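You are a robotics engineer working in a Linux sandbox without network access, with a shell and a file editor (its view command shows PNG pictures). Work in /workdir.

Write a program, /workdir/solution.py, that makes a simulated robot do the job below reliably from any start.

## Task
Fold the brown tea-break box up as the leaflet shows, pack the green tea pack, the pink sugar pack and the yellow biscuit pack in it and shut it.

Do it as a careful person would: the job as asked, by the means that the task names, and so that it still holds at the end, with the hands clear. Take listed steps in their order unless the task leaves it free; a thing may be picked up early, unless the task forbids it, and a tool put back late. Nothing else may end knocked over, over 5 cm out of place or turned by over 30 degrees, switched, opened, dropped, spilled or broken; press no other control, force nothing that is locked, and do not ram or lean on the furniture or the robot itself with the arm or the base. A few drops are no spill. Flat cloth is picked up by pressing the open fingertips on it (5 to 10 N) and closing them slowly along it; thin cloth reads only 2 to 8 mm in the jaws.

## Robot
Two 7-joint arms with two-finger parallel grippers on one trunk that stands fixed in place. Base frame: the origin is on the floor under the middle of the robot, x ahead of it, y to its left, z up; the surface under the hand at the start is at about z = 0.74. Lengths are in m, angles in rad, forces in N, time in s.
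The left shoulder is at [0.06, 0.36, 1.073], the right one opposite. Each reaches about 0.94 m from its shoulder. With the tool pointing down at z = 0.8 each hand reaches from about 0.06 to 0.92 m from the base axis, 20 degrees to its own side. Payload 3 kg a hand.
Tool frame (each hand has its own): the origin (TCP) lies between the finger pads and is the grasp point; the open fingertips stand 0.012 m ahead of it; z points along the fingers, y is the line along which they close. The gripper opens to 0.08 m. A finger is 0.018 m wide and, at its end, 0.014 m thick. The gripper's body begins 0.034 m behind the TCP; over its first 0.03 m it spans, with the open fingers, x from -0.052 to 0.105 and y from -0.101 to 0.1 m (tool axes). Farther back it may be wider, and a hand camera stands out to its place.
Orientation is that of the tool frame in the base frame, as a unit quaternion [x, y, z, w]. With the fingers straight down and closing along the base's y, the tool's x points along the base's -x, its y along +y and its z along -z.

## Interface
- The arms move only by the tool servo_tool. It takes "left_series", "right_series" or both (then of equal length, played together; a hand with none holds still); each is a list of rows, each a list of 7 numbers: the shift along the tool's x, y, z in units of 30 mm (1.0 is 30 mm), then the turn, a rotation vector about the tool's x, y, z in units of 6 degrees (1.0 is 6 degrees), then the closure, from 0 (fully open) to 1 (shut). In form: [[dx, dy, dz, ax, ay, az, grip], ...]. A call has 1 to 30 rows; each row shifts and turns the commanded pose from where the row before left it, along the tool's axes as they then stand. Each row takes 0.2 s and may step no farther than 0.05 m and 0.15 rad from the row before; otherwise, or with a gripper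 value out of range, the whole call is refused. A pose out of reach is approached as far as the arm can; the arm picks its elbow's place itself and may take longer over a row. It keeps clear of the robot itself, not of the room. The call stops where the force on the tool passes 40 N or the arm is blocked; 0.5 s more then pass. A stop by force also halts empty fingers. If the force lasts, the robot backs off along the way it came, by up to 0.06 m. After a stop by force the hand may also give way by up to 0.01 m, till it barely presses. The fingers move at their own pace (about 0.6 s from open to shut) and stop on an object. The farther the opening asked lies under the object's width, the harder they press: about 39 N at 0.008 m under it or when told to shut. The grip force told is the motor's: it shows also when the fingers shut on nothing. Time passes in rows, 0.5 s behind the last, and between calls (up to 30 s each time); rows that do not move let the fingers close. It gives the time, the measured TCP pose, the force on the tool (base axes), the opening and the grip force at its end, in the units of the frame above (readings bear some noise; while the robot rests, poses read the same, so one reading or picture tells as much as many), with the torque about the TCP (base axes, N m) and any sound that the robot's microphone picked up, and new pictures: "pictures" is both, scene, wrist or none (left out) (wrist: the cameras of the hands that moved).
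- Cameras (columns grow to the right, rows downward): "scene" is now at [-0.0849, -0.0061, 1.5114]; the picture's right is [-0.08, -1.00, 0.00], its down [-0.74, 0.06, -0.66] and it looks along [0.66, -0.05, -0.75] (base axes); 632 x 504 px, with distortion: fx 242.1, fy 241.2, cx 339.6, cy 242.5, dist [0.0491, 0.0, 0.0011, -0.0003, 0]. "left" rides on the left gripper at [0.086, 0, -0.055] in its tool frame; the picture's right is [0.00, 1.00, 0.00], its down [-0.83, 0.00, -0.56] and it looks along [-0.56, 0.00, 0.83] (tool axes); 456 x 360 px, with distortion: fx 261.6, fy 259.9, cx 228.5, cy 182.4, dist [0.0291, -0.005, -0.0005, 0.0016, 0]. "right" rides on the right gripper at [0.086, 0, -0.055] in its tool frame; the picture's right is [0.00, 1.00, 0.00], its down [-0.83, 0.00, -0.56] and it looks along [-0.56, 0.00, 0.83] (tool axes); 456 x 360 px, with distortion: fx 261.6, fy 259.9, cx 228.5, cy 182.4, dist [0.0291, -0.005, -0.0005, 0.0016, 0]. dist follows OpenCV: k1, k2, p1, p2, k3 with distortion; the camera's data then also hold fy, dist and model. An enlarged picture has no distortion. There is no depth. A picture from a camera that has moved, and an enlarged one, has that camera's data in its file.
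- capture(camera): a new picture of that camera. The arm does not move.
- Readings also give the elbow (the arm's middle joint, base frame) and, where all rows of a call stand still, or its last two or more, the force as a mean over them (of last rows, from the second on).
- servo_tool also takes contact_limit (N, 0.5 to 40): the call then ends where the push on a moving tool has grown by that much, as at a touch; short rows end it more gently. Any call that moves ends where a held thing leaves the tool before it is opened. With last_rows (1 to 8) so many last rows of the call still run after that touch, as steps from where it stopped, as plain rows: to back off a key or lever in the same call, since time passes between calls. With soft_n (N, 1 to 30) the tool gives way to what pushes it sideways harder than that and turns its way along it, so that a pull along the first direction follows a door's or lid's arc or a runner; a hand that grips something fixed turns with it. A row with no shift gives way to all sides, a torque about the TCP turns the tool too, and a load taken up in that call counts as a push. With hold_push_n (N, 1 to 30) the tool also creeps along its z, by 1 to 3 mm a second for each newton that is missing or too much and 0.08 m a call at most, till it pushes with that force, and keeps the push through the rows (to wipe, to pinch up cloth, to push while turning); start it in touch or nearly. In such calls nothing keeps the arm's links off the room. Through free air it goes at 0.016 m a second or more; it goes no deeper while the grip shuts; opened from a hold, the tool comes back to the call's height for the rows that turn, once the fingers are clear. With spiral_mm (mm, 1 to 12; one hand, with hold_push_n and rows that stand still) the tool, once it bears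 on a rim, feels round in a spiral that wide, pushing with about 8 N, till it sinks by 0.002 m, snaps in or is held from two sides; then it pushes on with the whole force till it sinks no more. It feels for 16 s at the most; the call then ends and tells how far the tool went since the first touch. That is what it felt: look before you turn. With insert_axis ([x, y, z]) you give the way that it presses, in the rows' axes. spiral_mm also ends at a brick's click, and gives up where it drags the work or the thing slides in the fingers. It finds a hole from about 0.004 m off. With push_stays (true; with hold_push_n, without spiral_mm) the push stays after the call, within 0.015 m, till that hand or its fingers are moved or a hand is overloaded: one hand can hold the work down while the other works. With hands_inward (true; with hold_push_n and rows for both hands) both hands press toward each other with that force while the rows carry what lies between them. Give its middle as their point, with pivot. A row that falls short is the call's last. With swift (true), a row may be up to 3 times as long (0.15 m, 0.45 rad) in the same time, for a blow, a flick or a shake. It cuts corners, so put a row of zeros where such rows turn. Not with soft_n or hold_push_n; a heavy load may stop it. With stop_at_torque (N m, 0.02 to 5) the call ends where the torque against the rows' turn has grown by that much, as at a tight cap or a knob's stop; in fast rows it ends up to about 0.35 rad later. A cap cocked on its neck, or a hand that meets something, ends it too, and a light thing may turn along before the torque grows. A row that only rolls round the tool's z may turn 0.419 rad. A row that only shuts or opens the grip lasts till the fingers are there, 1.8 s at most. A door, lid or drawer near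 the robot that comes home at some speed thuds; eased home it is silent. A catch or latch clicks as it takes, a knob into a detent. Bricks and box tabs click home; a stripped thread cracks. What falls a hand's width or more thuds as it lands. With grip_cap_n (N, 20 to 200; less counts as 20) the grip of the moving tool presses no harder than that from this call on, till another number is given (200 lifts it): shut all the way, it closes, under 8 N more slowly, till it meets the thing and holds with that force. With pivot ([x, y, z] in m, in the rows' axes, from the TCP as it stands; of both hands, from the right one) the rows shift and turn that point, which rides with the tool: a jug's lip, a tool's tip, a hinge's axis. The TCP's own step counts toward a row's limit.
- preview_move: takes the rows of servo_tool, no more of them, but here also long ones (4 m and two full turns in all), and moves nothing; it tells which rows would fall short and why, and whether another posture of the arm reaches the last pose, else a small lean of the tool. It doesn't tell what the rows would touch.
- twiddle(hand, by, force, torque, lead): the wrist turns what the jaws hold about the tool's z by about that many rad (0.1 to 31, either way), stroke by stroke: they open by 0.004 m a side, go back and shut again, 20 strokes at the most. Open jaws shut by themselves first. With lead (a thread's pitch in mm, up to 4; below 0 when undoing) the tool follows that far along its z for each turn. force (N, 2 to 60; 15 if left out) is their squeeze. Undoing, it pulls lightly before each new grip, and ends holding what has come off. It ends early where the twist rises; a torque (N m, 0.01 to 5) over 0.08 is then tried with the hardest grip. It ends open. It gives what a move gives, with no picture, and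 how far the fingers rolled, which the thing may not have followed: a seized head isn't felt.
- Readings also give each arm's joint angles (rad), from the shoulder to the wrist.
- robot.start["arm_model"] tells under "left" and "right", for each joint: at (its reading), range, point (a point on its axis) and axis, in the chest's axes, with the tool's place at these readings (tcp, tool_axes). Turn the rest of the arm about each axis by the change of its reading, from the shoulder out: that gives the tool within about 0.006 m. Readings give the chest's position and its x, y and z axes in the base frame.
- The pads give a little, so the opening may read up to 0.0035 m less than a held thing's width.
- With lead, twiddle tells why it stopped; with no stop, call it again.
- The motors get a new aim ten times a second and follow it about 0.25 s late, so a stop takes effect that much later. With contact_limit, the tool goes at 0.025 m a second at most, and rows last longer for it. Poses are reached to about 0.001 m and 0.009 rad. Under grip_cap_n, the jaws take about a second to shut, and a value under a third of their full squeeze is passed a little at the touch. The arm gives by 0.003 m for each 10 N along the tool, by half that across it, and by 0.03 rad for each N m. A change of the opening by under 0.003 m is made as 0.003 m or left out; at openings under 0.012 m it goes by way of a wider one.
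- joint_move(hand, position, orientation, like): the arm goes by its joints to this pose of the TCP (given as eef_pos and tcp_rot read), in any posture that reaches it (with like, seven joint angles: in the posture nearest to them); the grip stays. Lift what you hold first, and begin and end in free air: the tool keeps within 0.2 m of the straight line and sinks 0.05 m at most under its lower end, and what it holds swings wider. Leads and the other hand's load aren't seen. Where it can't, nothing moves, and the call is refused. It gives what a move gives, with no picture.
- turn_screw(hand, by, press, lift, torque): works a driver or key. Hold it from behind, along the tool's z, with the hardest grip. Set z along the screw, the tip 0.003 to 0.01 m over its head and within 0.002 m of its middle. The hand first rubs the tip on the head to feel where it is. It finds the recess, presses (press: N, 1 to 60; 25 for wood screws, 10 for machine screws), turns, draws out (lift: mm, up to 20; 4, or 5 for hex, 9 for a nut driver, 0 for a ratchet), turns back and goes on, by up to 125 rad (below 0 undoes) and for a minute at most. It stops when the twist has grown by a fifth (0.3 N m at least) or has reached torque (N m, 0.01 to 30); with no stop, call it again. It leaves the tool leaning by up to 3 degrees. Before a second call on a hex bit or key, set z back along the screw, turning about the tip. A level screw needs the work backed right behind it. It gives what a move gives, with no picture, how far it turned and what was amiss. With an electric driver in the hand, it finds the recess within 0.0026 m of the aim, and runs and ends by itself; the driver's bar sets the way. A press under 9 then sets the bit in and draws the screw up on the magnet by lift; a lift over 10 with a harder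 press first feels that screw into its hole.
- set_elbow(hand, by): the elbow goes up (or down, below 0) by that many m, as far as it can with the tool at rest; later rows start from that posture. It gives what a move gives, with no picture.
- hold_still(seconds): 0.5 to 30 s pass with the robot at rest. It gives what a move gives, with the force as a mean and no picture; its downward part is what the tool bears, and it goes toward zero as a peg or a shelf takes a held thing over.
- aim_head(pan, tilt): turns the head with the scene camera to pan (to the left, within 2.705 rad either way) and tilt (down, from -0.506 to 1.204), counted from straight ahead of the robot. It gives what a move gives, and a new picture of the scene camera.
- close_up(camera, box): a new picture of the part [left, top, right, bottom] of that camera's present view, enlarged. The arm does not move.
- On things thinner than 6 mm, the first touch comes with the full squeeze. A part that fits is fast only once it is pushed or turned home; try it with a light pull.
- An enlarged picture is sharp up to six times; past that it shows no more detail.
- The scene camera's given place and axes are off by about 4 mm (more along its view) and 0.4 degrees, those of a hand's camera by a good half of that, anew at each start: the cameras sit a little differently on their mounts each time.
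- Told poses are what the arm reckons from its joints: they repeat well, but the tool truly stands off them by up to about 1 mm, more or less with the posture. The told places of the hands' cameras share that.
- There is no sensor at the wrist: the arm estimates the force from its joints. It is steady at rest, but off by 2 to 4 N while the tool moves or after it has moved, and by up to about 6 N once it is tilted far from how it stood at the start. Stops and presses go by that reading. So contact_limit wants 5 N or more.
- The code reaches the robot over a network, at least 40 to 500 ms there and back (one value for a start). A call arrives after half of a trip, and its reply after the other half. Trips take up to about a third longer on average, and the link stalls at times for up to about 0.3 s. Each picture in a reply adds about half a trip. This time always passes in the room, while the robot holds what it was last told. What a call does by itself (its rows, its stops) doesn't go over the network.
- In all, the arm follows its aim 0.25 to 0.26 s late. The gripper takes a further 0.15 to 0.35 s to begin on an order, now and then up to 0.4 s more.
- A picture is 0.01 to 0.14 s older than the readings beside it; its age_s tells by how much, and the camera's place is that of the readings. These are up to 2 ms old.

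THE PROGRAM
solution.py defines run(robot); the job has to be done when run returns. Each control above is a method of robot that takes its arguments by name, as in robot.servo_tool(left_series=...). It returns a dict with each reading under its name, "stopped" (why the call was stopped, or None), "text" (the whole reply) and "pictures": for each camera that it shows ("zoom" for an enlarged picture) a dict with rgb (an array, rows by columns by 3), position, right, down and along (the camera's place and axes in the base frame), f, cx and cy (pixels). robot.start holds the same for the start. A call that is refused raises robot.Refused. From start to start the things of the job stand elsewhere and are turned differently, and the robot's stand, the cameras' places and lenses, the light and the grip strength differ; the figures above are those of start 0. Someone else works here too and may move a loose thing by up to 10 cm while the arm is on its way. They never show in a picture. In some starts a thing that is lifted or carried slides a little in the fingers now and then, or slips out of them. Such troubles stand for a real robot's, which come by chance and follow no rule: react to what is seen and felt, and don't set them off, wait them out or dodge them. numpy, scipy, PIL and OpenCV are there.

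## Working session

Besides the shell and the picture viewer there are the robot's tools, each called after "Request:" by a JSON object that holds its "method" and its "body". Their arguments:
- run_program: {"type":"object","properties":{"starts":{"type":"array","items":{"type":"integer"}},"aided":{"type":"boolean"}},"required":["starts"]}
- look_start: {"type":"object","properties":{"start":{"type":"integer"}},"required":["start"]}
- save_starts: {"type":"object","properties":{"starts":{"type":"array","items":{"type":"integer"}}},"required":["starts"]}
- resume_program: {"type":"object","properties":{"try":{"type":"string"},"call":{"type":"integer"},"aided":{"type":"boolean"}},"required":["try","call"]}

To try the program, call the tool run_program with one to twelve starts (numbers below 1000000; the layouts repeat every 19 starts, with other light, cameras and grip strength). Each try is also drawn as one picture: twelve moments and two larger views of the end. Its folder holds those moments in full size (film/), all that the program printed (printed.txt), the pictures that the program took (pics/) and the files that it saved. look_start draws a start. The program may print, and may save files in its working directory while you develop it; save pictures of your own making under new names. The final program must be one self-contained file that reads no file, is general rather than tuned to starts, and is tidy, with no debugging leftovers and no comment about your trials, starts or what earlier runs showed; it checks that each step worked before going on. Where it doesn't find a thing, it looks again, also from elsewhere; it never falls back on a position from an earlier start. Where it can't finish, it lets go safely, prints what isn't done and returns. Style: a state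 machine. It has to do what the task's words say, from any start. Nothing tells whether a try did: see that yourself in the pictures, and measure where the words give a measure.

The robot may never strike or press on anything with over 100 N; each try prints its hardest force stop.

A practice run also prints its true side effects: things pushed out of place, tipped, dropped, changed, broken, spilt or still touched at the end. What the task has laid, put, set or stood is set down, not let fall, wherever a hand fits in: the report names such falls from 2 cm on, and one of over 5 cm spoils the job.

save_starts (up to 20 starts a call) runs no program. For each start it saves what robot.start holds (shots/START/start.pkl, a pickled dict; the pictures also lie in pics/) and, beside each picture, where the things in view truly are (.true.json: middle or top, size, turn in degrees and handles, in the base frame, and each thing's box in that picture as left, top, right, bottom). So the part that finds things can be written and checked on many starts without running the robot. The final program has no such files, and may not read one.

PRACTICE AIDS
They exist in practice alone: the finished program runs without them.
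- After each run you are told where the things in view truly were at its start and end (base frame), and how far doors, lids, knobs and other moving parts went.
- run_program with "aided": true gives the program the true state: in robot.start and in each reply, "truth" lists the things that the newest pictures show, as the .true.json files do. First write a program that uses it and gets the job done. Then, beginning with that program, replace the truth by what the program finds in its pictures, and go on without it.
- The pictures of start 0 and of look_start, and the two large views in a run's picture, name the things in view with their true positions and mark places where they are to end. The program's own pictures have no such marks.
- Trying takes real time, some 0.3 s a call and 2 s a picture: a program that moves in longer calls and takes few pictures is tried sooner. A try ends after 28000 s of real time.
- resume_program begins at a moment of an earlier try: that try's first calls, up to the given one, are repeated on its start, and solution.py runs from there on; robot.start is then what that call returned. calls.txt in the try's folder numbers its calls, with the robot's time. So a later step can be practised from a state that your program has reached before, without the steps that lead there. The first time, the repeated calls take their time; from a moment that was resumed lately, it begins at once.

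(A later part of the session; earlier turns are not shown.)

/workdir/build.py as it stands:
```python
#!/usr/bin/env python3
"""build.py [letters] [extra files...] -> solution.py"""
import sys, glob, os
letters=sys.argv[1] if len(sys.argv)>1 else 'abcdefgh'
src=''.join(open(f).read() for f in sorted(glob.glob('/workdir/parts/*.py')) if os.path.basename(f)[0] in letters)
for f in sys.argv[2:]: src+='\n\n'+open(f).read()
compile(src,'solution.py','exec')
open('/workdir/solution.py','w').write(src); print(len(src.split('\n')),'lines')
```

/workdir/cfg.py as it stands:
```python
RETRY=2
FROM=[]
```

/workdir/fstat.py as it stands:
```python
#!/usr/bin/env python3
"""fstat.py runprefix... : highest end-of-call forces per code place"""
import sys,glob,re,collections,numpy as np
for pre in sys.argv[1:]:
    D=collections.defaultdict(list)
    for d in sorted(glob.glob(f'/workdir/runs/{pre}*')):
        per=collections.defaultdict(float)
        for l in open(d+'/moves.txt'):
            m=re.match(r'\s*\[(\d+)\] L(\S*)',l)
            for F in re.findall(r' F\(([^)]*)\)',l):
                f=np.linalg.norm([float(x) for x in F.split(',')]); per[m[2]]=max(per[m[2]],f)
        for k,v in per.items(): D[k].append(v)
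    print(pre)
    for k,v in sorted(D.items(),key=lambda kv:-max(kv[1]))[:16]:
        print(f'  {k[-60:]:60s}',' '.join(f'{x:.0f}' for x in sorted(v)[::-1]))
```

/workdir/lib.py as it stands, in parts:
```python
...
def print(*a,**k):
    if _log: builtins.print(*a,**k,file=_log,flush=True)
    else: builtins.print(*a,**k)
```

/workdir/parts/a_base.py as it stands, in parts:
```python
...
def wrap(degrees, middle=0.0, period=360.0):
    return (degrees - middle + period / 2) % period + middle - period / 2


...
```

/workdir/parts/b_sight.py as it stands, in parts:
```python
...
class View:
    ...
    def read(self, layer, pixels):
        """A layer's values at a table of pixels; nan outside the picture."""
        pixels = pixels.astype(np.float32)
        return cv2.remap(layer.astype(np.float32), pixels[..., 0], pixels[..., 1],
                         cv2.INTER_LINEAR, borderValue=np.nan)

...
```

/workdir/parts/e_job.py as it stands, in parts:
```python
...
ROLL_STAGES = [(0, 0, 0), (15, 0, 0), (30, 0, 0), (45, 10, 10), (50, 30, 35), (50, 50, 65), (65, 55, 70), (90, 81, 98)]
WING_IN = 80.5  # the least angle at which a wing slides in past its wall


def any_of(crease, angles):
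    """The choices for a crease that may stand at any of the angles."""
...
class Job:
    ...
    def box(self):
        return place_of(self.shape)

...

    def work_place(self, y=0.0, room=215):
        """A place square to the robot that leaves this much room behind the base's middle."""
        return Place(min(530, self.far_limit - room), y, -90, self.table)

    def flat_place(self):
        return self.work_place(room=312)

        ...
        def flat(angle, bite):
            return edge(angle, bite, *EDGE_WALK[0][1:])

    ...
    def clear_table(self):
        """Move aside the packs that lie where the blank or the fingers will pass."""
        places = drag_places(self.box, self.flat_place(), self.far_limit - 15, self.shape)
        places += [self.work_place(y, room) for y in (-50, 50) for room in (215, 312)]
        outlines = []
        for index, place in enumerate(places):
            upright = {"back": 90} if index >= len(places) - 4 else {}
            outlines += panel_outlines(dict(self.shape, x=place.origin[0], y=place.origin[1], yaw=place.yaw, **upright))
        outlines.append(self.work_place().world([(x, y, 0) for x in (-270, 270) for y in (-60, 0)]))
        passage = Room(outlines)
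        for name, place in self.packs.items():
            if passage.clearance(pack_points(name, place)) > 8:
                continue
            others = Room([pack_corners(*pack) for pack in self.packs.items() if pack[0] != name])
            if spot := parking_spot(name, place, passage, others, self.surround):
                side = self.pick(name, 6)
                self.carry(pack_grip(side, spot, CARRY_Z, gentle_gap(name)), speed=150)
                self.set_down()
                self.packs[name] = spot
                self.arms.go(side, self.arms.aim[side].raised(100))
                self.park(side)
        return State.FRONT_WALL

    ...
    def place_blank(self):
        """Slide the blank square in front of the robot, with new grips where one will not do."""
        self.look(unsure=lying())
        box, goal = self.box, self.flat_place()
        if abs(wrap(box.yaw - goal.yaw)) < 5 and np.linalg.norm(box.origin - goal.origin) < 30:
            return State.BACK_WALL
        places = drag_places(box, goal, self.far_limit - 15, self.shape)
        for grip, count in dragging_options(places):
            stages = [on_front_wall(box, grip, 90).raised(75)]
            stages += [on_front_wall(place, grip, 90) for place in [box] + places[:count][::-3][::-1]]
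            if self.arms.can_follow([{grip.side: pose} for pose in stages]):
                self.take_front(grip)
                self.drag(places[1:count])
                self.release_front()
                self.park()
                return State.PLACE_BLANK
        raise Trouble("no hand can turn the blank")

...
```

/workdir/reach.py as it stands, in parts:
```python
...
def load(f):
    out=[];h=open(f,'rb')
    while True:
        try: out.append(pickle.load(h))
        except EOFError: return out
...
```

View /tmp/m.png

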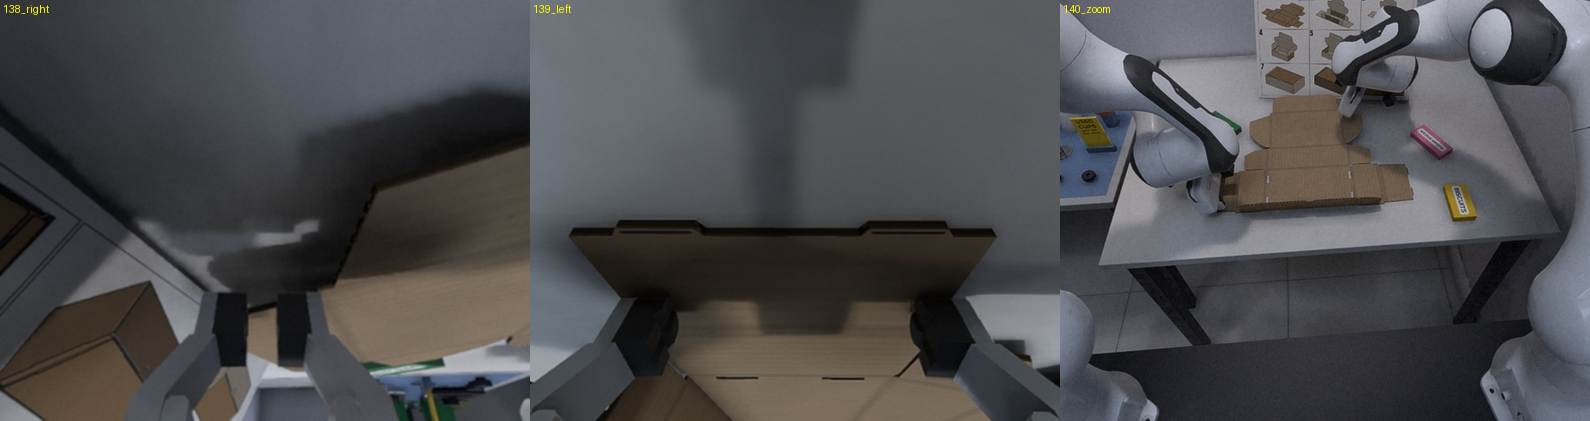

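```bash
cd /workdir && cat > /tmp/top.py <<'E'
import sys,json,numpy as np,cv2
from PIL import Image, ImageDraw
def top(f):
    c=json.load(open(f[:-4]+'.json')); im=np.array(Image.open(f).convert('RGB'))
    xs=np.arange(1000,300,-2.)/1000; ys=np.arange(500,-500,-2.)/1000
    X,Y=np.meshgrid(xs,ys,indexing='ij'); P=np.stack([X,Y,0*X+.74],-1)-c['position']
    d=P@c['along']; u=P@c['right']/d*c['f']+c['cx']; v=P@c['down']/d*c['f']+c['cy']
    o=Image.fromarray(cv2.remap(im,u.astype('f4'),v.astype('f4'),cv2.INTER_LINEAR)); D=ImageDraw.Draw(o)
    for x in (700,750,800,850): D.line([(0,(1000-x)/2),(500,(1000-x)/2)],fill=(255,0,0)); D.text((0,(1000-x)/2),str(x),fill=(255,255,0))
    D.text((200,0),f[-28:],fill=(255,255,0)); return o
fs=sys.argv[1:]; W=Image.new('RGB',(500*len(fs),350))
for i,f in enumerate(fs): W.paste(top(f),(500*i,0))
W.save('/tmp/m.png')
E
python3 /tmp/top.py runs/099_start129/pics/018_zoom.png runs/099_start129/pics/126_zoom.png runs/099_start129/pics/182_zoom.png; grep -n "def drag_places" -A26 parts/d_poses.py
```

```text
171:def drag_places(start, goal, farthest=np.inf, shape=None):
172-    """Places that lead the box from one to another, turning about the blank's middle.
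173-
174-    A flat shape is drawn back wherever it would reach past x = farthest.
175-    """
176-    swing, middle = wrap(goal.yaw - start.yaw), vec(0, 50, 0)
177-    a, b = start.world(middle), goal.world(middle)
178-    places = []
179-    for share in np.linspace(0, 1, 2 + int(max(abs(swing) / 10, np.linalg.norm(b - a) / 40))):
180-        yaw = start.yaw + swing * share
181-        x, y, z = a + (b - a) * share - turn(EZ, yaw) @ middle
182-        if shape and share:
183-            outlines = panel_outlines(dict(shape, x=x, y=y, yaw=yaw))
184-            x -= max(np.concatenate(outlines)[:, 0].max() - farthest, 0)
185-        places.append(Place(x, y, yaw, z))
186-    return places
187-
188-
189-def lifting_options(box):
190-    """Ways to pin the blank with one hand and lift its front edge with the other, likeliest first."""
191-    options = []
192-    for side, x, camera, (pin_camera, lean) in product(HAND, (-45, 45), (-1, 1), ((-1, 32), (1, 16), (1, 4))):
193-        grip, pin = Grip(side, x, camera, 0), Pin(-20 * np.sign(x), pin_camera, lean)
194-        lifter, holder = at_front_edge(box, grip, 20, 0, 20).backed(200), on_back_wall(box, pin, 0).backed(200)
195-        rolls = vec(swing_and_roll(side, lifter.rot)[3], swing_and_roll(-side, holder.rot)[3])
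196-        apart = side * (holder.pos[1] - lifter.pos[1])
197-        cramped = sum(max(390 - np.linalg.norm(pose.pos[:2] - SHOULDER[hand]), 0)
```

View /tmp/m.png

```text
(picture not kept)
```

```bash
cd /workdir && cat > leaf.py <<'E'
#!/usr/bin/env python3
"""leaf.py prefix...: shift of the leaflet between the survey and later zooms (top-down warp, mm)"""
import sys,json,glob,numpy as np,cv2
from PIL import Image
xs=np.arange(1150,680,-1.)/1000; ys=np.arange(300,-330,-1.)/1000
def top(f):
    c=json.load(open(f[:-4]+'.json')); im=np.array(Image.open(f).convert('L'),'f4')
    X,Y=np.meshgrid(xs,ys,indexing='ij'); P=np.stack([X,Y,0*X+.74],-1)-c['position']
    d=P@c['along']; u=P@c['right']/d*c['f']+c['cx']; v=P@c['down']/d*c['f']+c['cy']
    o=cv2.remap(im,u.astype('f4'),v.astype('f4'),cv2.INTER_LINEAR,borderValue=np.nan)
    return cv2.GaussianBlur(o,(0,0),2.5)
for pre in sys.argv[1:]:
  for d in sorted(glob.glob(f'/workdir/runs/{pre}*')):
    zs=sorted(glob.glob(d+'/pics/*_zoom.png')); A=top(zs[2]); best=[]
    for z in zs[:-16:-1]:
        B=top(z); res=[]
        for i in range(30,400,20):
            for j in range(30,560,25):
                t=B[i:i+40,j:j+45]; s=A[i-28:i+68,j-28:j+73]
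                if np.isnan(t).any() or np.isnan(s).any() or t.std()<8: continue
                r=cv2.matchTemplate(s,t,cv2.TM_CCOEFF_NORMED); k=np.unravel_index(r.argmax(),r.shape)
                far=r.copy(); far[max(k[0]-8,0):k[0]+9,max(k[1]-8,0):k[1]+9]=-1
                if r.max()>.96 and far.max()<r.max()-.12: res.append((ys[j+22]*1000,k[0]-28,k[1]-28))
        if len(res)>len(best): best=res
    R=np.array(best)
    print(d[-12:],len(R),*([f'dx {np.median(R[:,1]):.0f} (max {np.percentile(R[:,1],90):.0f}) dy {np.median(R[:,2]):.0f}'] if len(R) else []))
E
chmod +x leaf.py; ./leaf.py 098 099
```

```text
098_start114 4 dx -5 (max -2) dy -4
098_start115 7 dx -1 (max -1) dy -1
098_start116 6 dx -1 (max -1) dy -1
098_start117 13 dx -1 (max 0) dy 0
098_start118 13 dx -1 (max -0) dy -1
098_start119 12 dx -1 (max -1) dy 0
098_start120 14 dx -2 (max -1) dy -1
098_start121 21 dx -1 (max -1) dy -1
098_start122 63 dx 0 (max 0) dy 0
098_start123 5 dx -2 (max -1) dy -1
098_start124 8 dx 11 (max 26) dy -1
098_start125 8 dx -1 (max -1) dy -1
099_start126 24 dx 0 (max 2) dy 0
099_start127 16 dx -1 (max -1) dy -1
099_start128 20 dx -1 (max -1) dy 0
099_start129 3 dx 8 (max 9) dy -2
099_start130 13 dx -2 (max -1) dy -1
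099_start131 19 dx -1 (max -1) dy -1
099_start132 4 dx -2 (max -1) dy -1
099_start133 54 dx 0 (max 0) dy 0
099_start134 8 dx -2 (max -1) dy -1
099_start135 3 dx -2 (max -1) dy -1
099_start136 11 dx -1 (max -1) dy 0
099_start137 14 dx 0 (max 1) dy -1
```

```bash
cd /workdir && cat ed.py && python3 - <<'E'
import re
p='/workdir/parts/e_job.py'; s=open(p).read()
def sub(a,b):
    global s
    assert s.count(a)==1,(a,s.count(a)); s=s.replace(a,b)
sub('''WING_IN = 80.5  # the least angle at which a wing slides in past its wall
''','''WING_IN = 80.5  # the least angle at which a wing slides in past its wall
# The room that the box and the hands need behind the base's middle, with the lid upright and lying flat.
ROOM_UPRIGHT, ROOM_FLAT = 215, 338
''')
sub('''    def work_place(self, y=0.0, room=215):''','''    def work_place(self, y=0.0, room=ROOM_UPRIGHT):''')
sub('''        return self.work_place(room=312)''','''        return self.work_place(room=ROOM_FLAT)''')
sub('''for room in (215, 312)]''','''for room in (ROOM_UPRIGHT, ROOM_FLAT)]''')
sub('''        if abs(wrap(box.yaw - goal.yaw)) < 5 and np.linalg.norm(box.origin - goal.origin) < 30:
''','''        roomy = self.far_limit - box.origin[0] > ROOM_FLAT - 8
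        if roomy and abs(wrap(box.yaw - goal.yaw)) < 5 and np.linalg.norm(box.origin - goal.origin) < 30:
''')
open(p,'w').write(s)
E
echo "RETRY=4
FROM=[]" > cfg.py; ./build.py abcde devtail.py; cat sum.sh; grep -h "far" runs/094*/log.txt | cut -c1-30
```

```text
def sub(f,*pairs):
    f={'a':'parts/a_base.py','b':'parts/b_sight.py','c':'parts/c_arms.py','d':'parts/d_poses.py','e':'parts/e_job.py'}.get(f,f)
    t=open('/workdir/'+f).read()
    for a,b in pairs:
        assert t.count(a)==1,(t.count(a),a); t=t.replace(a,b)
    open('/workdir/'+f,'w').write(t)
def cut(f,a,b,new):
    """replace from the start of a up to (not including) b"""
    f={'a':'parts/a_base.py','b':'parts/b_sight.py','c':'parts/c_arms.py','d':'parts/d_poses.py','e':'parts/e_job.py'}.get(f,f)
    t=open('/workdir/'+f).read(); assert t.count(a)==1,(t.count(a),a); i=t.index(a); j=t.index(b,i+1) if b else len(t)
    open('/workdir/'+f,'w').write(t[:i]+new+t[j:])
1930 lines
#!/bin/bash
# sum.sh run : troubles and ends
for d in /workdir/runs/$1_*; do echo "== $(basename $d)"; grep -h "TROUBLE\|END\|stopped\|  truth" $d/log.txt | cut -c1-${2:-190}; grep -h . $d/printed.txt | head -5 | cut -c1-150; done
  far 772.0 z 740.0 [ 0.   4.4
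  far 818.0 z 740.0 [ 7.6 -0.9
  far 776.0 z 740.0 [ 2.2  0.5
  far 752.0 z 740.0 [-2.5  4. 
  far 774.0 z 740.0 [ 3.4  0.6
  far 926.0 z 740.0 [-1.7  2.9
  far 812.0 z 740.0 [-0.1  4.1
  far 722.0 z 740.0 [ -1.5   7
  far 772.0 z 740.0 [ 8.   4.4
  far 736.0 z 740.0 [2.8 2.6 6
  far 822.0 z 740.0 [-2.8  2. 
  far 724.0 z 740.0 [-0.8  3. 
```

Request:
{"method": "run_program", "body": {"starts": [126,129,130,135,136,137], "aided": true}}

```text
start 126: the program ran to its end; ended at 768 s after 421 calls; force stops 0; side effects: none; picture: runs/102_start126/film.png
truly, at the start (base frame, m): brown tea-break box middle [0.427, -0.144, 0.741], turned -127.0 degrees; green tea pack middle [0.665, 0.224, 0.749], turned 97.0 degrees; brown tea-break box inside top [0.43, -0.147, 0.743], turned -127.0 degrees; pink sugar pack middle [0.526, -0.462, 0.748], turned 160.0 degrees; yellow biscuit pack middle [0.399, -0.417, 0.749], turned 112.0 degrees; brown tea-break box left inner wall middle [0.551, 0.018, 0.741], turned to 0.0 degrees (shut 90.0, open 0.0); brown tea-break box left wall top middle [0.53, -0.01, 0.741], turned to 0.0 degrees (shut 90.0, open 0.0); box leaflet middle [0.816, -0.063, 0.873], turned -91.0 degrees; brown tea-break box left back ear middle [0.574, -0.098, 0.741], turned to 0.0 degrees (shut 90.0, open 0.0); brown tea-break box left outer wall middle [0.509, -0.037, 0.741], turned to -0.0 degrees (shut 90.0, open 0.0); brown tea-break box left lid wing middle [0.64, -0.162, 0.741], turned to 0.0 degrees (shut 90.0, open 0.0); brown tea-break box left front ear middle [0.433, 0.01, 0.741], turned to -0.0 degrees (shut 90.0, open 0.0); brown tea-break box right lid wing middle [0.5, -0.346, 0.741], turned to 0.0 degrees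 (shut 90.0, open 0.0); brown tea-break box back wall middle [0.499, -0.2, 0.741], turned to -0.0 degrees (shut 90.0, open 0.0); brown tea-break box right back ear middle [0.421, -0.299, 0.741], turned to 0.0 degrees (shut 90.0, open 0.0); brown tea-break box lid middle [0.569, -0.254, 0.741], turned to -0.0 degrees (shut 90.0, open 0.0)
truly, at the end (base frame, m): brown tea-break box middle [0.497, 0.001, 0.741], turned -91.0 degrees; cup sign middle [0.566, 0.465, 0.795], turned -90.0 degrees; thumb nut middle [0.475, 0.47, 0.747], turned -90.0 degrees; thumb nut middle [0.475, 0.55, 0.747], turned -90.0 degrees; drain funnel middle [0.665, 0.465, 0.778], turned -90.0 degrees; strainer middle [0.565, 0.565, 0.752], turned -90.0 degrees; drain bottle middle [0.665, 0.565, 0.8], turned -90.0 degrees; brown tea-break box left wall top middle [0.498, 0.102, 0.805], turned to 83.5 degrees (shut 90.0, open 0.0); brown tea-break box right wall top middle [0.496, -0.099, 0.805], turned to 81.2 degrees (shut 90.0, open 0.0); brown tea-break box left outer wall middle [0.498, 0.105, 0.773], turned to 89.6 degrees (shut 90.0, open 0.0); brown tea-break box right outer wall middle [0.496, -0.102, 0.773], turned to 89.6 degrees (shut 90.0, open 0.0); brown tea-break box left inner wall middle [0.498, 0.098, 0.774], turned to 95.8 degrees (shut 90.0, open 0.0); brown tea-break box left lid wing middle [0.499, 0.094, 0.779], turned to 89.1 degrees (shut 90.0, open 0.0); brown tea-break box right inner wall middle [0.496, -0.095, 0.775], turned to 98.1 degrees (shut 90.0, open 0.0); brown tea-break box right lid wing middle [0.497, -0.091, 0.779], turned to 89.1 degrees (shut 90.0, open 0.0); brown tea-break box lid middle [0.498, 0.001, 0.802], turned to 91.1 degrees (shut 90.0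, open 0.0)
truly, parts that move: brown tea-break box left inner wall turns from 90 (shut) to 0 (open) degrees: 0 at the start, -0.2 to 109.7 on the way, 95.8 at the end; brown tea-break box left wall top turns from 90 (shut) to 0 (open) degrees: 0 at the start, -0.8 to 92.4 on the way, 83.5 at the end; brown tea-break box left back ear turns from 90 (shut) to 0 (open) degrees: 0 at the start, -68.9 to 139.3 on the way, 89.5 at the end; brown tea-break box left outer wall turns from 90 (shut) to 0 (open) degrees: -0 at the start, -1.5 to 90.4 on the way, 89.6 at the end; brown tea-break box left lid wing turns from 90 (shut) to 0 (open) degrees: 0 at the start, 0 to 143.2 on the way, 89.1 at the end; brown tea-break box left front ear turns from 90 (shut) to 0 (open) degrees: -0 at the start, -0 to 155.9 on the way, 89.5 at the end; brown tea-break box right lid wing turns from 90 (shut) to 0 (open) degrees: 0 at the start, 0 to 142.1 on the way, 89.1 at the end; brown tea-break box back wall turns from 90 (shut) to 0 (open) degrees: -0 at the start, -0 to 159.4 on the way, 91.2 at the end

start 129: the program ran to its end; ended at 804 s after 480 calls; force stops 1, the hardest at 40 N; side effects: none; picture: runs/102_start129/film.png
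truly, at the start (base frame, m): brown tea-break box middle [0.461, 0.006, 0.741], turned -99.0 degrees; green tea pack middle [0.719, 0.225, 0.749], turned -133.0 degrees; brown tea-break box inside top [0.464, 0.005, 0.743], turned -99.0 degrees; pink sugar pack middle [0.602, -0.294, 0.748], turned 31.0 degrees; yellow biscuit pack middle [0.426, -0.328, 0.749], turned -164.0 degrees; brown tea-break box left back ear middle [0.569, 0.116, 0.741], turned to 0.0 degrees (shut 90.0, open 0.0); brown tea-break box left outer wall middle [0.482, 0.139, 0.741], turned to -0.0 degrees (shut 90.0, open 0.0); brown tea-break box left wall top middle [0.487, 0.174, 0.741], turned to 0.0 degrees (shut 90.0, open 0.0); brown tea-break box left inner wall middle [0.493, 0.208, 0.741], turned to 0.0 degrees (shut 90.0, open 0.0); brown tea-break box left lid wing middle [0.657, 0.091, 0.741], turned to 0.0 degrees (shut 90.0, open 0.0); brown tea-break box back wall middle [0.55, -0.008, 0.741], turned to -0.0 degrees (shut 90.0, open 0.0); brown tea-break box left front ear middle [0.392, 0.145, 0.741], turned to -0.0 degrees (shut 90.0, open 0.0); brown tea-break box lid middle [0.638, -0.022, 0.741], turned to -0.0 degrees (shut 90.0, open 0.0); brown tea-break box front wall middle [0.371, 0.02, 0.741], turned to 0.0 degrees (shut 90.0, open 0.0); brown tea-break box right inner wall middle [0.428, -0.196, 0.741], turned to 0.0 degrees (shut 90.0, open 0.0); brown tea-break box tuck flap middle [0.722, -0.036, 0.741], turned to -0.0 degrees (shut 90.0, open 0.0)
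truly, at the end (base frame, m): brown tea-break box middle [0.525, 0.0, 0.741], turned -91.0 degrees; thumb nut middle [0.575, 0.52, 0.747], turned -90.0 degrees; cup sign middle [0.666, 0.515, 0.795], turned -90.0 degrees; thumb nut middle [0.575, 0.6, 0.747], turned -90.0 degrees; brown tea-break box right wall top middle [0.524, -0.1, 0.805], turned to 83.3 degrees (shut 90.0, open 0.0); brown tea-break box left wall top middle [0.527, 0.1, 0.805], turned to 85.2 degrees (shut 90.0, open 0.0); brown tea-break box right outer wall middle [0.524, -0.103, 0.773], turned to 89.6 degrees (shut 90.0, open 0.0); brown tea-break box left outer wall middle [0.527, 0.104, 0.773], turned to 89.6 degrees (shut 90.0, open 0.0); brown tea-break box right inner wall middle [0.524, -0.096, 0.774], turned to 96.0 degrees (shut 90.0, open 0.0); brown tea-break box left inner wall middle [0.527, 0.097, 0.774], turned to 94.1 degrees (shut 90.0, open 0.0); brown tea-break box right lid wing middle [0.525, -0.092, 0.779], turned to 89.1 degrees (shut 90.0, open 0.0); brown tea-break box left lid wing middle [0.528, 0.093, 0.779], turned to 89.1 degrees (shut 90.0, open 0.0); strainer middle [0.665, 0.615, 0.752], turned -90.0 degrees; brown tea-break box lid middle [0.526, 0.0, 0.802], turned to 91.5 degrees (shut 90.0, open 0.0); brown tea-break box front wall middle [0.466, 0.001, 0.773], turned to 89.3 degrees (shut 90.0, open 0.0)
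truly, parts that move: brown tea-break box left back ear turns from 90 (shut) to 0 (open) degrees: 0 at the start, -68.8 to 146 on the way, 89.5 at the end; brown tea-break box left outer wall turns from 90 (shut) to 0 (open) degrees: -0 at the start, -1.6 to 90.4 on the way, 89.6 at the end; brown tea-break box left wall top turns from 90 (shut) to 0 (open) degrees: 0 at the start, -0.6 to 99.1 on the way, 85.2 at the end; brown tea-break box left inner wall turns from 90 (shut) to 0 (open) degrees: 0 at the start, -0.1 to 108.8 on the way, 94.1 at the end; brown tea-break box left lid wing turns from 90 (shut) to 0 (open) degrees: 0 at the start, 0 to 143.4 on the way, 89.1 at the end; brown tea-break box back wall turns from 90 (shut) to 0 (open) degrees: -0 at the start, -0 to 159.3 on the way, 90.8 at the end; brown tea-break box left front ear turns from 90 (shut) to 0 (open) degrees: -0 at the start, -0 to 151.1 on the way, 89.5 at the end; brown tea-break box lid turns from 90 (shut) to 0 (open) degrees: -0 at the start, -26.1 to 91.5 on the way, 91.5 at the end

start 130: the program ran to its end; ended at 904 s after 442 calls; force stops 1, the hardest at 43 N; side effects: none; picture: runs/102_start130/film.png
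truly, at the start (base frame, m): brown tea-break box middle [0.512, -0.163, 0.741], turned 42.0 degrees; green tea pack middle [0.652, 0.211, 0.749], turned -67.0 degrees; brown tea-break box inside top [0.509, -0.16, 0.743], turned 42.0 degrees; pink sugar pack middle [0.743, -0.332, 0.748], turned -61.0 degrees; yellow biscuit pack middle [0.517, -0.418, 0.749], turned 47.0 degrees; brown tea-break box left inner wall middle [0.359, -0.299, 0.741], turned to 0.0 degrees (shut 90.0, open 0.0); brown tea-break box left wall top middle [0.385, -0.276, 0.741], turned to -0.0 degrees (shut 90.0, open 0.0); brown tea-break box left front ear middle [0.477, -0.314, 0.741], turned to -0.0 degrees (shut 90.0, open 0.0); brown tea-break box left outer wall middle [0.411, -0.253, 0.741], turned to -0.0 degrees (shut 90.0, open 0.0); box leaflet middle [0.925, 0.027, 0.873], turned -88.0 degrees; brown tea-break box right inner wall middle [0.664, -0.028, 0.741], turned to 0.0 degrees (shut 90.0, open 0.0); brown tea-break box left back ear middle [0.358, -0.18, 0.741], turned to 0.0 degrees (shut 90.0, open 0.0); brown tea-break box right wall top middle [0.639, -0.051, 0.741], turned to 0.0 degrees (shut 90.0, open 0.0); brown tea-break box right back ear middle [0.547, -0.013, 0.741], turned to 0.0 degrees (shut 90.0, open 0.0); brown tea-break box front wall middle [0.572, -0.231, 0.741], turned to 0.0 degrees (shut 90.0, open 0.0); brown tea-break box right outer wall middle [0.613, -0.074, 0.741], turned to -0.0 degrees (shut 90.0, open 0.0)
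truly, at the end (base frame, m): brown tea-break box middle [0.526, 0.001, 0.741], turned -91.0 degrees; thumb nut middle [0.575, 0.52, 0.747], turned -90.0 degrees; cup sign middle [0.666, 0.515, 0.795], turned -90.0 degrees; thumb nut middle [0.575, 0.6, 0.747], turned -90.0 degrees; brown tea-break box left wall top middle [0.527, 0.101, 0.805], turned to 84.6 degrees (shut 90.0, open 0.0); brown tea-break box right wall top middle [0.525, -0.1, 0.804], turned to 92.0 degrees (shut 90.0, open 0.0); brown tea-break box left outer wall middle [0.528, 0.104, 0.773], turned to 89.6 degrees (shut 90.0, open 0.0); brown tea-break box right outer wall middle [0.525, -0.103, 0.773], turned to 89.6 degrees (shut 90.0, open 0.0); brown tea-break box left inner wall middle [0.527, 0.097, 0.774], turned to 94.7 degrees (shut 90.0, open 0.0); brown tea-break box left lid wing middle [0.528, 0.093, 0.779], turned to 89.1 degrees (shut 90.0, open 0.0); brown tea-break box right inner wall middle [0.525, -0.096, 0.773], turned to 87.4 degrees (shut 90.0, open 0.0); brown tea-break box right lid wing middle [0.526, -0.092, 0.779], turned to 89.0 degrees (shut 90.0, open 0.0); strainer middle [0.665, 0.615, 0.752], turned -90.0 degrees; brown tea-break box lid middle [0.527, 0.001, 0.802], turned to 91.2 degrees (shut 90.0, open 0.0); brown tea-break box front wall middle [0.467, 0.001, 0.773], turned to 89.3 degrees (shut 90.0, open 0.0); brown tea-break box tuck flap middle [0.47, 0.001, 0.772], turned to 88.4 degrees (shut 90.0, open 0.0)
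truly, parts that move: brown tea-break box left inner wall turns from 90 (shut) to 0 (open) degrees: 0 at the start, -0.2 to 109.1 on the way, 94.7 at the end; brown tea-break box left wall top turns from 90 (shut) to 0 (open) degrees: -0 at the start, -0.6 to 98.2 on the way, 84.6 at the end; brown tea-break box left front ear turns from 90 (shut) to 0 (open) degrees: -0 at the start, -0 to 155.6 on the way, 89.5 at the end; brown tea-break box left outer wall turns from 90 (shut) to 0 (open) degrees: -0 at the start, -1.5 to 90.4 on the way, 89.6 at the end; brown tea-break box right inner wall turns from 90 (shut) to 0 (open) degrees: 0 at the start, 0 to 101 on the way, 87.4 at the end; brown tea-break box left back ear turns from 90 (shut) to 0 (open) degrees: 0 at the start, -73.9 to 141.5 on the way, 89.5 at the end; brown tea-break box right wall top turns from 90 (shut) to 0 (open) degrees: 0 at the start, 0 to 98.1 on the way, 92 at the end; brown tea-break box right back ear turns from 90 (shut) to 0 (open) degrees: 0 at the start, -73.9 to 139.9 on the way, 89.5 at the end

start 135: the program ran to its end; ended at 811 s after 416 calls; force stops 0; side effects: none; picture: runs/102_start135/film.png
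truly, at the start (base frame, m): brown tea-break box middle [0.526, -0.035, 0.741], turned 116.0 degrees; green tea pack middle [0.789, 0.237, 0.749], turned 81.0 degrees; brown tea-break box inside top [0.522, -0.037, 0.743], turned 116.0 degrees; pink sugar pack middle [0.643, -0.342, 0.748], turned 58.0 degrees; yellow biscuit pack middle [0.472, -0.312, 0.749], turned 63.0 degrees; brown tea-break box right outer wall middle [0.467, 0.086, 0.741], turned to -0.0 degrees (shut 90.0, open 0.0); brown tea-break box right front ear middle [0.551, 0.117, 0.741], turned to -0.0 degrees (shut 90.0, open 0.0); brown tea-break box right wall top middle [0.452, 0.118, 0.741], turned to 0.0 degrees (shut 90.0, open 0.0); brown tea-break box right inner wall middle [0.437, 0.149, 0.741], turned to 0.0 degrees (shut 90.0, open 0.0); brown tea-break box left inner wall middle [0.615, -0.219, 0.741], turned to 0.0 degrees (shut 90.0, open 0.0); brown tea-break box left back ear middle [0.5, -0.188, 0.741], turned to 0.0 degrees (shut 90.0, open 0.0); brown tea-break box left wall top middle [0.6, -0.188, 0.741], turned to 0.0 degrees (shut 90.0, open 0.0); brown tea-break box front wall middle [0.607, 0.004, 0.741], turned to 0.0 degrees (shut 90.0, open 0.0); brown tea-break box right back ear middle [0.39, 0.04, 0.741], turned to 0.0 degrees (shut 90.0, open 0.0); brown tea-break box left outer wall middle [0.584, -0.157, 0.741], turned to -0.0 degrees (shut 90.0, open 0.0); brown tea-break box left lid wing middle [0.414, -0.217, 0.741], turned to 0.0 degrees (shut 90.0, open 0.0)
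truly, at the end (base frame, m): brown tea-break box middle [0.526, 0.001, 0.741], turned -90.0 degrees; thumb nut middle [0.575, 0.42, 0.747], turned -90.0 degrees; thumb nut middle [0.575, 0.5, 0.747], turned -90.0 degrees; cup sign middle [0.666, 0.415, 0.795], turned -90.0 degrees; strainer middle [0.665, 0.515, 0.752], turned -90.0 degrees; brown tea-break box left wall top middle [0.527, 0.101, 0.805], turned to 85.6 degrees (shut 90.0, open 0.0); brown tea-break box right wall top middle [0.525, -0.099, 0.804], turned to 93.7 degrees (shut 90.0, open 0.0); brown tea-break box left outer wall middle [0.527, 0.104, 0.773], turned to 89.6 degrees (shut 90.0, open 0.0); brown tea-break box right outer wall middle [0.525, -0.103, 0.773], turned to 89.6 degrees (shut 90.0, open 0.0); drain funnel middle [0.765, 0.415, 0.778], turned -90.0 degrees; brown tea-break box left inner wall middle [0.527, 0.097, 0.774], turned to 93.7 degrees (shut 90.0, open 0.0); brown tea-break box left lid wing middle [0.527, 0.093, 0.779], turned to 89.1 degrees (shut 90.0, open 0.0); brown tea-break box right inner wall middle [0.525, -0.095, 0.773], turned to 85.6 degrees (shut 90.0, open 0.0); brown tea-break box right lid wing middle [0.526, -0.092, 0.779], turned to 89.0 degrees (shut 90.0, open 0.0); top plate middle [0.595, 0.75, 0.761], turned -90.0 degrees; brown tea-break box lid middle [0.526, 0.001, 0.802], turned to 91.2 degrees (shut 90.0, open 0.0)
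truly, parts that move: brown tea-break box right outer wall turns from 90 (shut) to 0 (open) degrees: -0 at the start, -1.4 to 90.4 on the way, 89.6 at the end; brown tea-break box right front ear turns from 90 (shut) to 0 (open) degrees: -0 at the start, -0 to 157.7 on the way, 89.5 at the end; brown tea-break box right wall top turns from 90 (shut) to 0 (open) degrees: 0 at the start, 0 to 98.1 on the way, 93.7 at the end; brown tea-break box right inner wall turns from 90 (shut) to 0 (open) degrees: 0 at the start, 0 to 106.9 on the way, 85.6 at the end; brown tea-break box left inner wall turns from 90 (shut) to 0 (open) degrees: 0 at the start, -0.2 to 109.5 on the way, 93.7 at the end; brown tea-break box left back ear turns from 90 (shut) to 0 (open) degrees: 0 at the start, -72.7 to 139.6 on the way, 89.5 at the end; brown tea-break box left wall top turns from 90 (shut) to 0 (open) degrees: 0 at the start, -0.5 to 98.3 on the way, 85.6 at the end; brown tea-break box front wall turns from 90 (shut) to 0 (open) degrees: 0 at the start, 0 to 119.9 on the way, 89.2 at the end

start 136: the program ran to its end; ended at 802 s after 424 calls; force stops 0; side effects: none; picture: runs/102_start136/film.png
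truly, at the start (base frame, m): brown tea-break box middle [0.419, -0.13, 0.741], turned -73.0 degrees; green tea pack middle [0.444, 0.196, 0.749], turned -1.0 degrees; brown tea-break box inside top [0.423, -0.129, 0.743], turned -73.0 degrees; pink sugar pack middle [0.538, -0.447, 0.748], turned 158.0 degrees; yellow biscuit pack middle [0.374, -0.449, 0.749], turned 27.0 degrees; brown tea-break box right inner wall middle [0.477, -0.325, 0.741], turned to 0.0 degrees (shut 90.0, open 0.0); brown tea-break box right wall top middle [0.467, -0.293, 0.741], turned to 0.0 degrees (shut 90.0, open 0.0); brown tea-break box right front ear middle [0.369, -0.276, 0.741], turned to -0.0 degrees (shut 90.0, open 0.0); brown tea-break box left wall top middle [0.371, 0.033, 0.741], turned to 0.0 degrees (shut 90.0, open 0.0); brown tea-break box left outer wall middle [0.38, 0.0, 0.741], turned to -0.0 degrees (shut 90.0, open 0.0); brown tea-break box left inner wall middle [0.361, 0.066, 0.741], turned to 0.0 degrees (shut 90.0, open 0.0); brown tea-break box right outer wall middle [0.457, -0.259, 0.741], turned to -0.0 degrees (shut 90.0, open 0.0); brown tea-break box left back ear middle [0.468, 0.017, 0.741], turned to 0.0 degrees (shut 90.0, open 0.0); brown tea-break box left front ear middle [0.297, -0.034, 0.741], turned to -0.0 degrees (shut 90.0, open 0.0); brown tea-break box left lid wing middle [0.559, 0.032, 0.741], turned to 0.0 degrees (shut 90.0, open 0.0); brown tea-break box back wall middle [0.506, -0.104, 0.741], turned to -0.0 degrees (shut 90.0, open 0.0)
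truly, at the end (base frame, m): brown tea-break box middle [0.525, 0.001, 0.741], turned -91.0 degrees; thumb nut middle [0.525, 0.42, 0.747], turned -90.0 degrees; cup sign middle [0.616, 0.415, 0.795], turned -90.0 degrees; thumb nut middle [0.525, 0.5, 0.747], turned -90.0 degrees; strainer middle [0.615, 0.515, 0.752], turned -90.0 degrees; drain funnel middle [0.715, 0.415, 0.778], turned -90.0 degrees; brown tea-break box left wall top middle [0.527, 0.102, 0.805], turned to 82.0 degrees (shut 90.0, open 0.0); brown tea-break box right wall top middle [0.523, -0.099, 0.805], turned to 82.7 degrees (shut 90.0, open 0.0); brown tea-break box left outer wall middle [0.527, 0.105, 0.773], turned to 89.6 degrees (shut 90.0, open 0.0); brown tea-break box right outer wall middle [0.523, -0.102, 0.773], turned to 89.6 degrees (shut 90.0, open 0.0); brown tea-break box left inner wall middle [0.527, 0.098, 0.774], turned to 97.3 degrees (shut 90.0, open 0.0); brown tea-break box left lid wing middle [0.528, 0.094, 0.779], turned to 89.1 degrees (shut 90.0, open 0.0); brown tea-break box right inner wall middle [0.523, -0.095, 0.774], turned to 96.6 degrees (shut 90.0, open 0.0); brown tea-break box right lid wing middle [0.524, -0.091, 0.779], turned to 89.1 degrees (shut 90.0, open 0.0); top plate middle [0.545, 0.75, 0.761], turned -90.0 degrees; brown tea-break box lid middle [0.525, 0.001, 0.802], turned to 91.4 degrees (shut 90.0, open 0.0)
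truly, parts that move: brown tea-break box right inner wall turns from 90 (shut) to 0 (open) degrees: 0 at the start, 0 to 112.2 on the way, 96.6 at the end; brown tea-break box right wall top turns from 90 (shut) to 0 (open) degrees: 0 at the start, 0 to 98.1 on the way, 82.7 at the end; brown tea-break box right front ear turns from 90 (shut) to 0 (open) degrees: -0 at the start, -0 to 147.3 on the way, 89.5 at the end; brown tea-break box left wall top turns from 90 (shut) to 0 (open) degrees: 0 at the start, -0.6 to 99.1 on the way, 82 at the end; brown tea-break box left outer wall turns from 90 (shut) to 0 (open) degrees: -0 at the start, -1.5 to 90.4 on the way, 89.6 at the end; brown tea-break box left inner wall turns from 90 (shut) to 0 (open) degrees: 0 at the start, -0.2 to 109.5 on the way, 97.3 at the end; brown tea-break box right outer wall turns from 90 (shut) to 0 (open) degrees: -0 at the start, -1.3 to 90.4 on the way, 89.6 at the end; brown tea-break box left back ear turns from 90 (shut) to 0 (open) degrees: 0 at the start, -73.8 to 148 on the way, 89.7 at the end

start 137: the program ran to its end; ended at 773 s after 453 calls; force stops 0; side effects: none; picture: runs/102_start137/film.png
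truly, at the start (base frame, m): brown tea-break box middle [0.442, -0.063, 0.741], turned -64.0 degrees; green tea pack middle [0.605, 0.24, 0.749], turned 82.0 degrees; brown tea-break box inside top [0.446, -0.061, 0.743], turned -64.0 degrees; pink sugar pack middle [0.526, -0.414, 0.748], turned 31.0 degrees; yellow biscuit pack middle [0.403, -0.355, 0.749], turned -42.0 degrees; brown tea-break box back wall middle [0.524, -0.023, 0.741], turned to -0.0 degrees (shut 90.0, open 0.0); brown tea-break box right inner wall middle [0.53, -0.247, 0.741], turned to 0.0 degrees (shut 90.0, open 0.0); brown tea-break box left back ear middle [0.468, 0.09, 0.741], turned to 0.0 degrees (shut 90.0, open 0.0); brown tea-break box lid middle [0.604, 0.015, 0.741], turned to -0.0 degrees (shut 90.0, open 0.0); brown tea-break box left lid wing middle [0.555, 0.119, 0.741], turned to 0.0 degrees (shut 90.0, open 0.0); brown tea-break box right wall top middle [0.516, -0.216, 0.741], turned to 0.0 degrees (shut 90.0, open 0.0); brown tea-break box right front ear middle [0.416, -0.215, 0.741], turned to -0.0 degrees (shut 90.0, open 0.0); brown tea-break box left outer wall middle [0.384, 0.059, 0.741], turned to -0.0 degrees (shut 90.0, open 0.0); brown tea-break box right outer wall middle [0.501, -0.184, 0.741], turned to -0.0 degrees (shut 90.0, open 0.0); brown tea-break box tuck flap middle [0.681, 0.052, 0.741], turned to -0.0 degrees (shut 90.0, open 0.0); brown tea-break box left wall top middle [0.369, 0.09, 0.741], turned to 0.0 degrees (shut 90.0, open 0.0)
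truly, at the end (base frame, m): brown tea-break box middle [0.524, 0.001, 0.741], turned -90.0 degrees; thumb nut middle [0.525, 0.47, 0.747], turned -90.0 degrees; cup sign middle [0.616, 0.465, 0.795], turned -90.0 degrees; thumb nut middle [0.525, 0.55, 0.747], turned -90.0 degrees; strainer middle [0.615, 0.565, 0.752], turned -90.0 degrees; drain funnel middle [0.715, 0.465, 0.778], turned -90.0 degrees; brown tea-break box left wall top middle [0.524, 0.101, 0.805], turned to 81.6 degrees (shut 90.0, open 0.0); brown tea-break box right wall top middle [0.523, -0.099, 0.805], turned to 81.5 degrees (shut 90.0, open 0.0); drain bottle middle [0.715, 0.565, 0.8], turned -90.0 degrees; brown tea-break box left front ear middle [0.491, 0.101, 0.772], turned to 89.5 degrees (shut 90.0, open 0.0); brown tea-break box left outer wall middle [0.525, 0.105, 0.773], turned to 89.6 degrees (shut 90.0, open 0.0); brown tea-break box right front ear middle [0.49, -0.099, 0.772], turned to 89.5 degrees (shut 90.0, open 0.0); brown tea-break box right outer wall middle [0.523, -0.102, 0.773], turned to 89.6 degrees (shut 90.0, open 0.0); brown tea-break box left inner wall middle [0.524, 0.097, 0.774], turned to 97.7 degrees (shut 90.0, open 0.0); brown tea-break box left lid wing middle [0.525, 0.093, 0.779], turned to 89.1 degrees (shut 90.0, open 0.0); brown tea-break box right inner wall middle [0.523, -0.095, 0.775], turned to 97.7 degrees (shut 90.0, open 0.0)
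truly, parts that move: brown tea-break box back wall turns from 90 (shut) to 0 (open) degrees: -0 at the start, -0 to 160.8 on the way, 91 at the end; brown tea-break box right inner wall turns from 90 (shut) to 0 (open) degrees: 0 at the start, 0 to 106.3 on the way, 97.7 at the end; brown tea-break box left back ear turns from 90 (shut) to 0 (open) degrees: 0 at the start, -73.5 to 148 on the way, 89.5 at the end; brown tea-break box lid turns from 90 (shut) to 0 (open) degrees: -0 at the start, -26.1 to 91.3 on the way, 91.3 at the end; brown tea-break box left lid wing turns from 90 (shut) to 0 (open) degrees: 0 at the start, 0 to 143.4 on the way, 89.1 at the end; brown tea-break box right wall top turns from 90 (shut) to 0 (open) degrees: 0 at the start, -0.1 to 98.2 on the way, 81.5 at the end; brown tea-break box right front ear turns from 90 (shut) to 0 (open) degrees: -0 at the start, -0 to 150.8 on the way, 89.5 at the end; brown tea-break box left outer wall turns from 90 (shut) to 0 (open) degrees: -0 at the start, -1.2 to 90.4 on the way, 89.6 at the end
```

```bash
cd /workdir && ./sum.sh 102 230; ./fstat.py 102 | head -12; for d in runs/102*; do grep -h "look" $d/log.txt | tail -1 | cut -c1-170; done
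```

```text
== 102_start126
   [276] stopped stopped in row 2 (right hand): the held thing left the tool; the commanded pose is now the measured one
  [276] TROUBLE Slipped the yellow pack slipped out of the fingers @ step:1778 pack:1706 pick:1428 carry:1445
    truth F=90 B=89 lO=90 lT=84 lI=96 lBe=90 lFe=90 rO=90 rT=81 rI=99 rBe=90 rFe=90 (504,1,-90,0)
[421] t=768 END DONE real 1443 (elbow -0.35, Fmax 23)
== 102_start129
  [21] TROUBLE Slipped the pink pack is not in the fingers @ step:1778 clear_table:1529 pick:1427 slip:1438
    truth (461,6,-99,0)
   [37] stopped stopped in row 3 (right hand): the held thing left the tool; the commanded pose is now the measured one
  [37] TROUBLE Slipped the pink pack slipped out of the fingers @ step:1778 clear_table:1530 carry:1445
    truth (461,6,-99,0)
   [72] stopped stopped in row 4 (left hand): the force on the tool passed its limit at 40 N (the readings are from after the 
  [72] TROUBLE Stopped stopped in row 4 (left hand): the force on the tool passed its limit at 40 N (the readings are from after the stop); the commanded pose is now the mea @ step:1778 front_wall:1552 catch_edge:1191
    truth (461,6,-99,0)
   [465] stopped stopped in row 3 (right hand): the held thing left the tool; the commanded pose is now the measured one
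[480] t=804 END DONE real 1523 (elbow -0.35, Fmax 18)
== 102_start130
   [274] stopped stopped in row 6 (right hand): the force on the tool passed its limit at 43 N (the readings are from after the
[442] t=904 END DONE real 1612 (elbow -0.35, Fmax 20)
== 102_start135
[416] t=811 END DONE real 1461 (elbow -0.35, Fmax 18)
== 102_start136
   [245] stopped stopped in row 7 (right hand): the held thing left the tool; the commanded pose is now the measured one
   [247] stopped stopped in row 7 (right hand): the held thing left the tool; the commanded pose is now the measured one
   [409] stopped stopped in row 2 (right hand): the held thing left the tool; the commanded pose is now the measured one
[424] t=801 END DONE real 1513 (elbow -0.35, Fmax 19)
== 102_start137
   [428] stopped stopped in row 3 (right hand): the held thing left the tool; the commanded pose is now the measured one
  [443] TROUBLE Trouble the lid does not stay shut @ step:1778 shut:1774
    truth F=89 B=91 K=22 lO=90 lT=82 lI=98 lBe=90 lFe=90 lw=89 rO=90 rT=82 rI=98 rBe=90 rFe=90 rw=89 (524,1,-90,0)
[453] t=773 END DONE real 1455 (elbow -0.35, Fmax 4)
102
  back_wall:1610>pin:1150                                      32 28 27 26 26 25
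  side_walls:1691>lock_wall:1324                               30 27 23 18 17 14
  back_wall:1610>pin:1155                                      29 27
  back_wall:1621                                               28 28 27 27 27 25
  front_wall:1551>pin:1155                                     27 26 25 25 25 24
  side_walls:1691>lock_wall:1332                               24 3 3 2 2 2
  front_wall:1551>pin:1150                                     24 23 23 18 18 17
  side_walls:1691>lock_wall:1325                               23 9 6 6 5 5
  shut:1767>pin:1150                                           23 19 19 19 18 17
  wings:1739>hold_box:1265                                     19 18 18 17 17 15
  front_wall:1554                                              18 12 11 6 5 4
  [418] look 4004/5064 d0.2,0.3,0.1 (498,1,-90) err(0.9,0.1,0.7) F=90/89 B=92/91 L=88 K=60 lw=89/89 rw=89/89 p(-62,-2,11)/0/0 y(-13,2,12)/0/0 g(49,-1,12)/-1/0
  [477] look 3396/4280 d0.2,0.2,0.1 (526,0,-91) err(1.0,0.3,0.3) F=90/89 B=91/91 L=90 K=90 lw=89/89 rw=89/89 p(-62,-1,11)/-0/0 y(-13,3,12)/-0/0 g(48,-3,12)/-1/0
  [439] look 4144/5288 d0.2,0.3,0.1 (527,1,-91) err(0.8,-0.4,0.2) F=90/89 B=92/91 L=87 K=85 lw=89/89 rw=89/89 p(-62,-0,11)/-0/0 y(-14,-1,12)/-0/0 g(47,2,12)/-0/0
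  [413] look 4628/5012 d0.2,0.3,0.1 (526,1,-90) err(0.4,-0.4,-0.3) F=90/89 B=92/91 L=88 K=90 lw=89/89 rw=89/89 p(-63,2,11)/0/0 y(-14,4,12)/0/0 g(47,1,12)/-2/0
  [421] look 4832/5156 d0.2,0.2,0.1 (525,2,-91) err(0.3,0.7,-0.4) F=90/89 B=92/91 L=87 K=92 lw=89/89 rw=89/89 p(-61,-0,11)/0/0 y(-11,4,12)/-1/0 g(49,0,12)/0/0
  [450] look 4468/5340 d0.2,0.2,0.1 (523,2,-91) err(-1.1,0.8,-0.8) F=90/89 B=92/91 L=88 K=84 lw=90/89 rw=87/89 p(-60,2,11)/-0/0 y(-12,11,12)/-0/0 g(49,6,12)/-0/0
```

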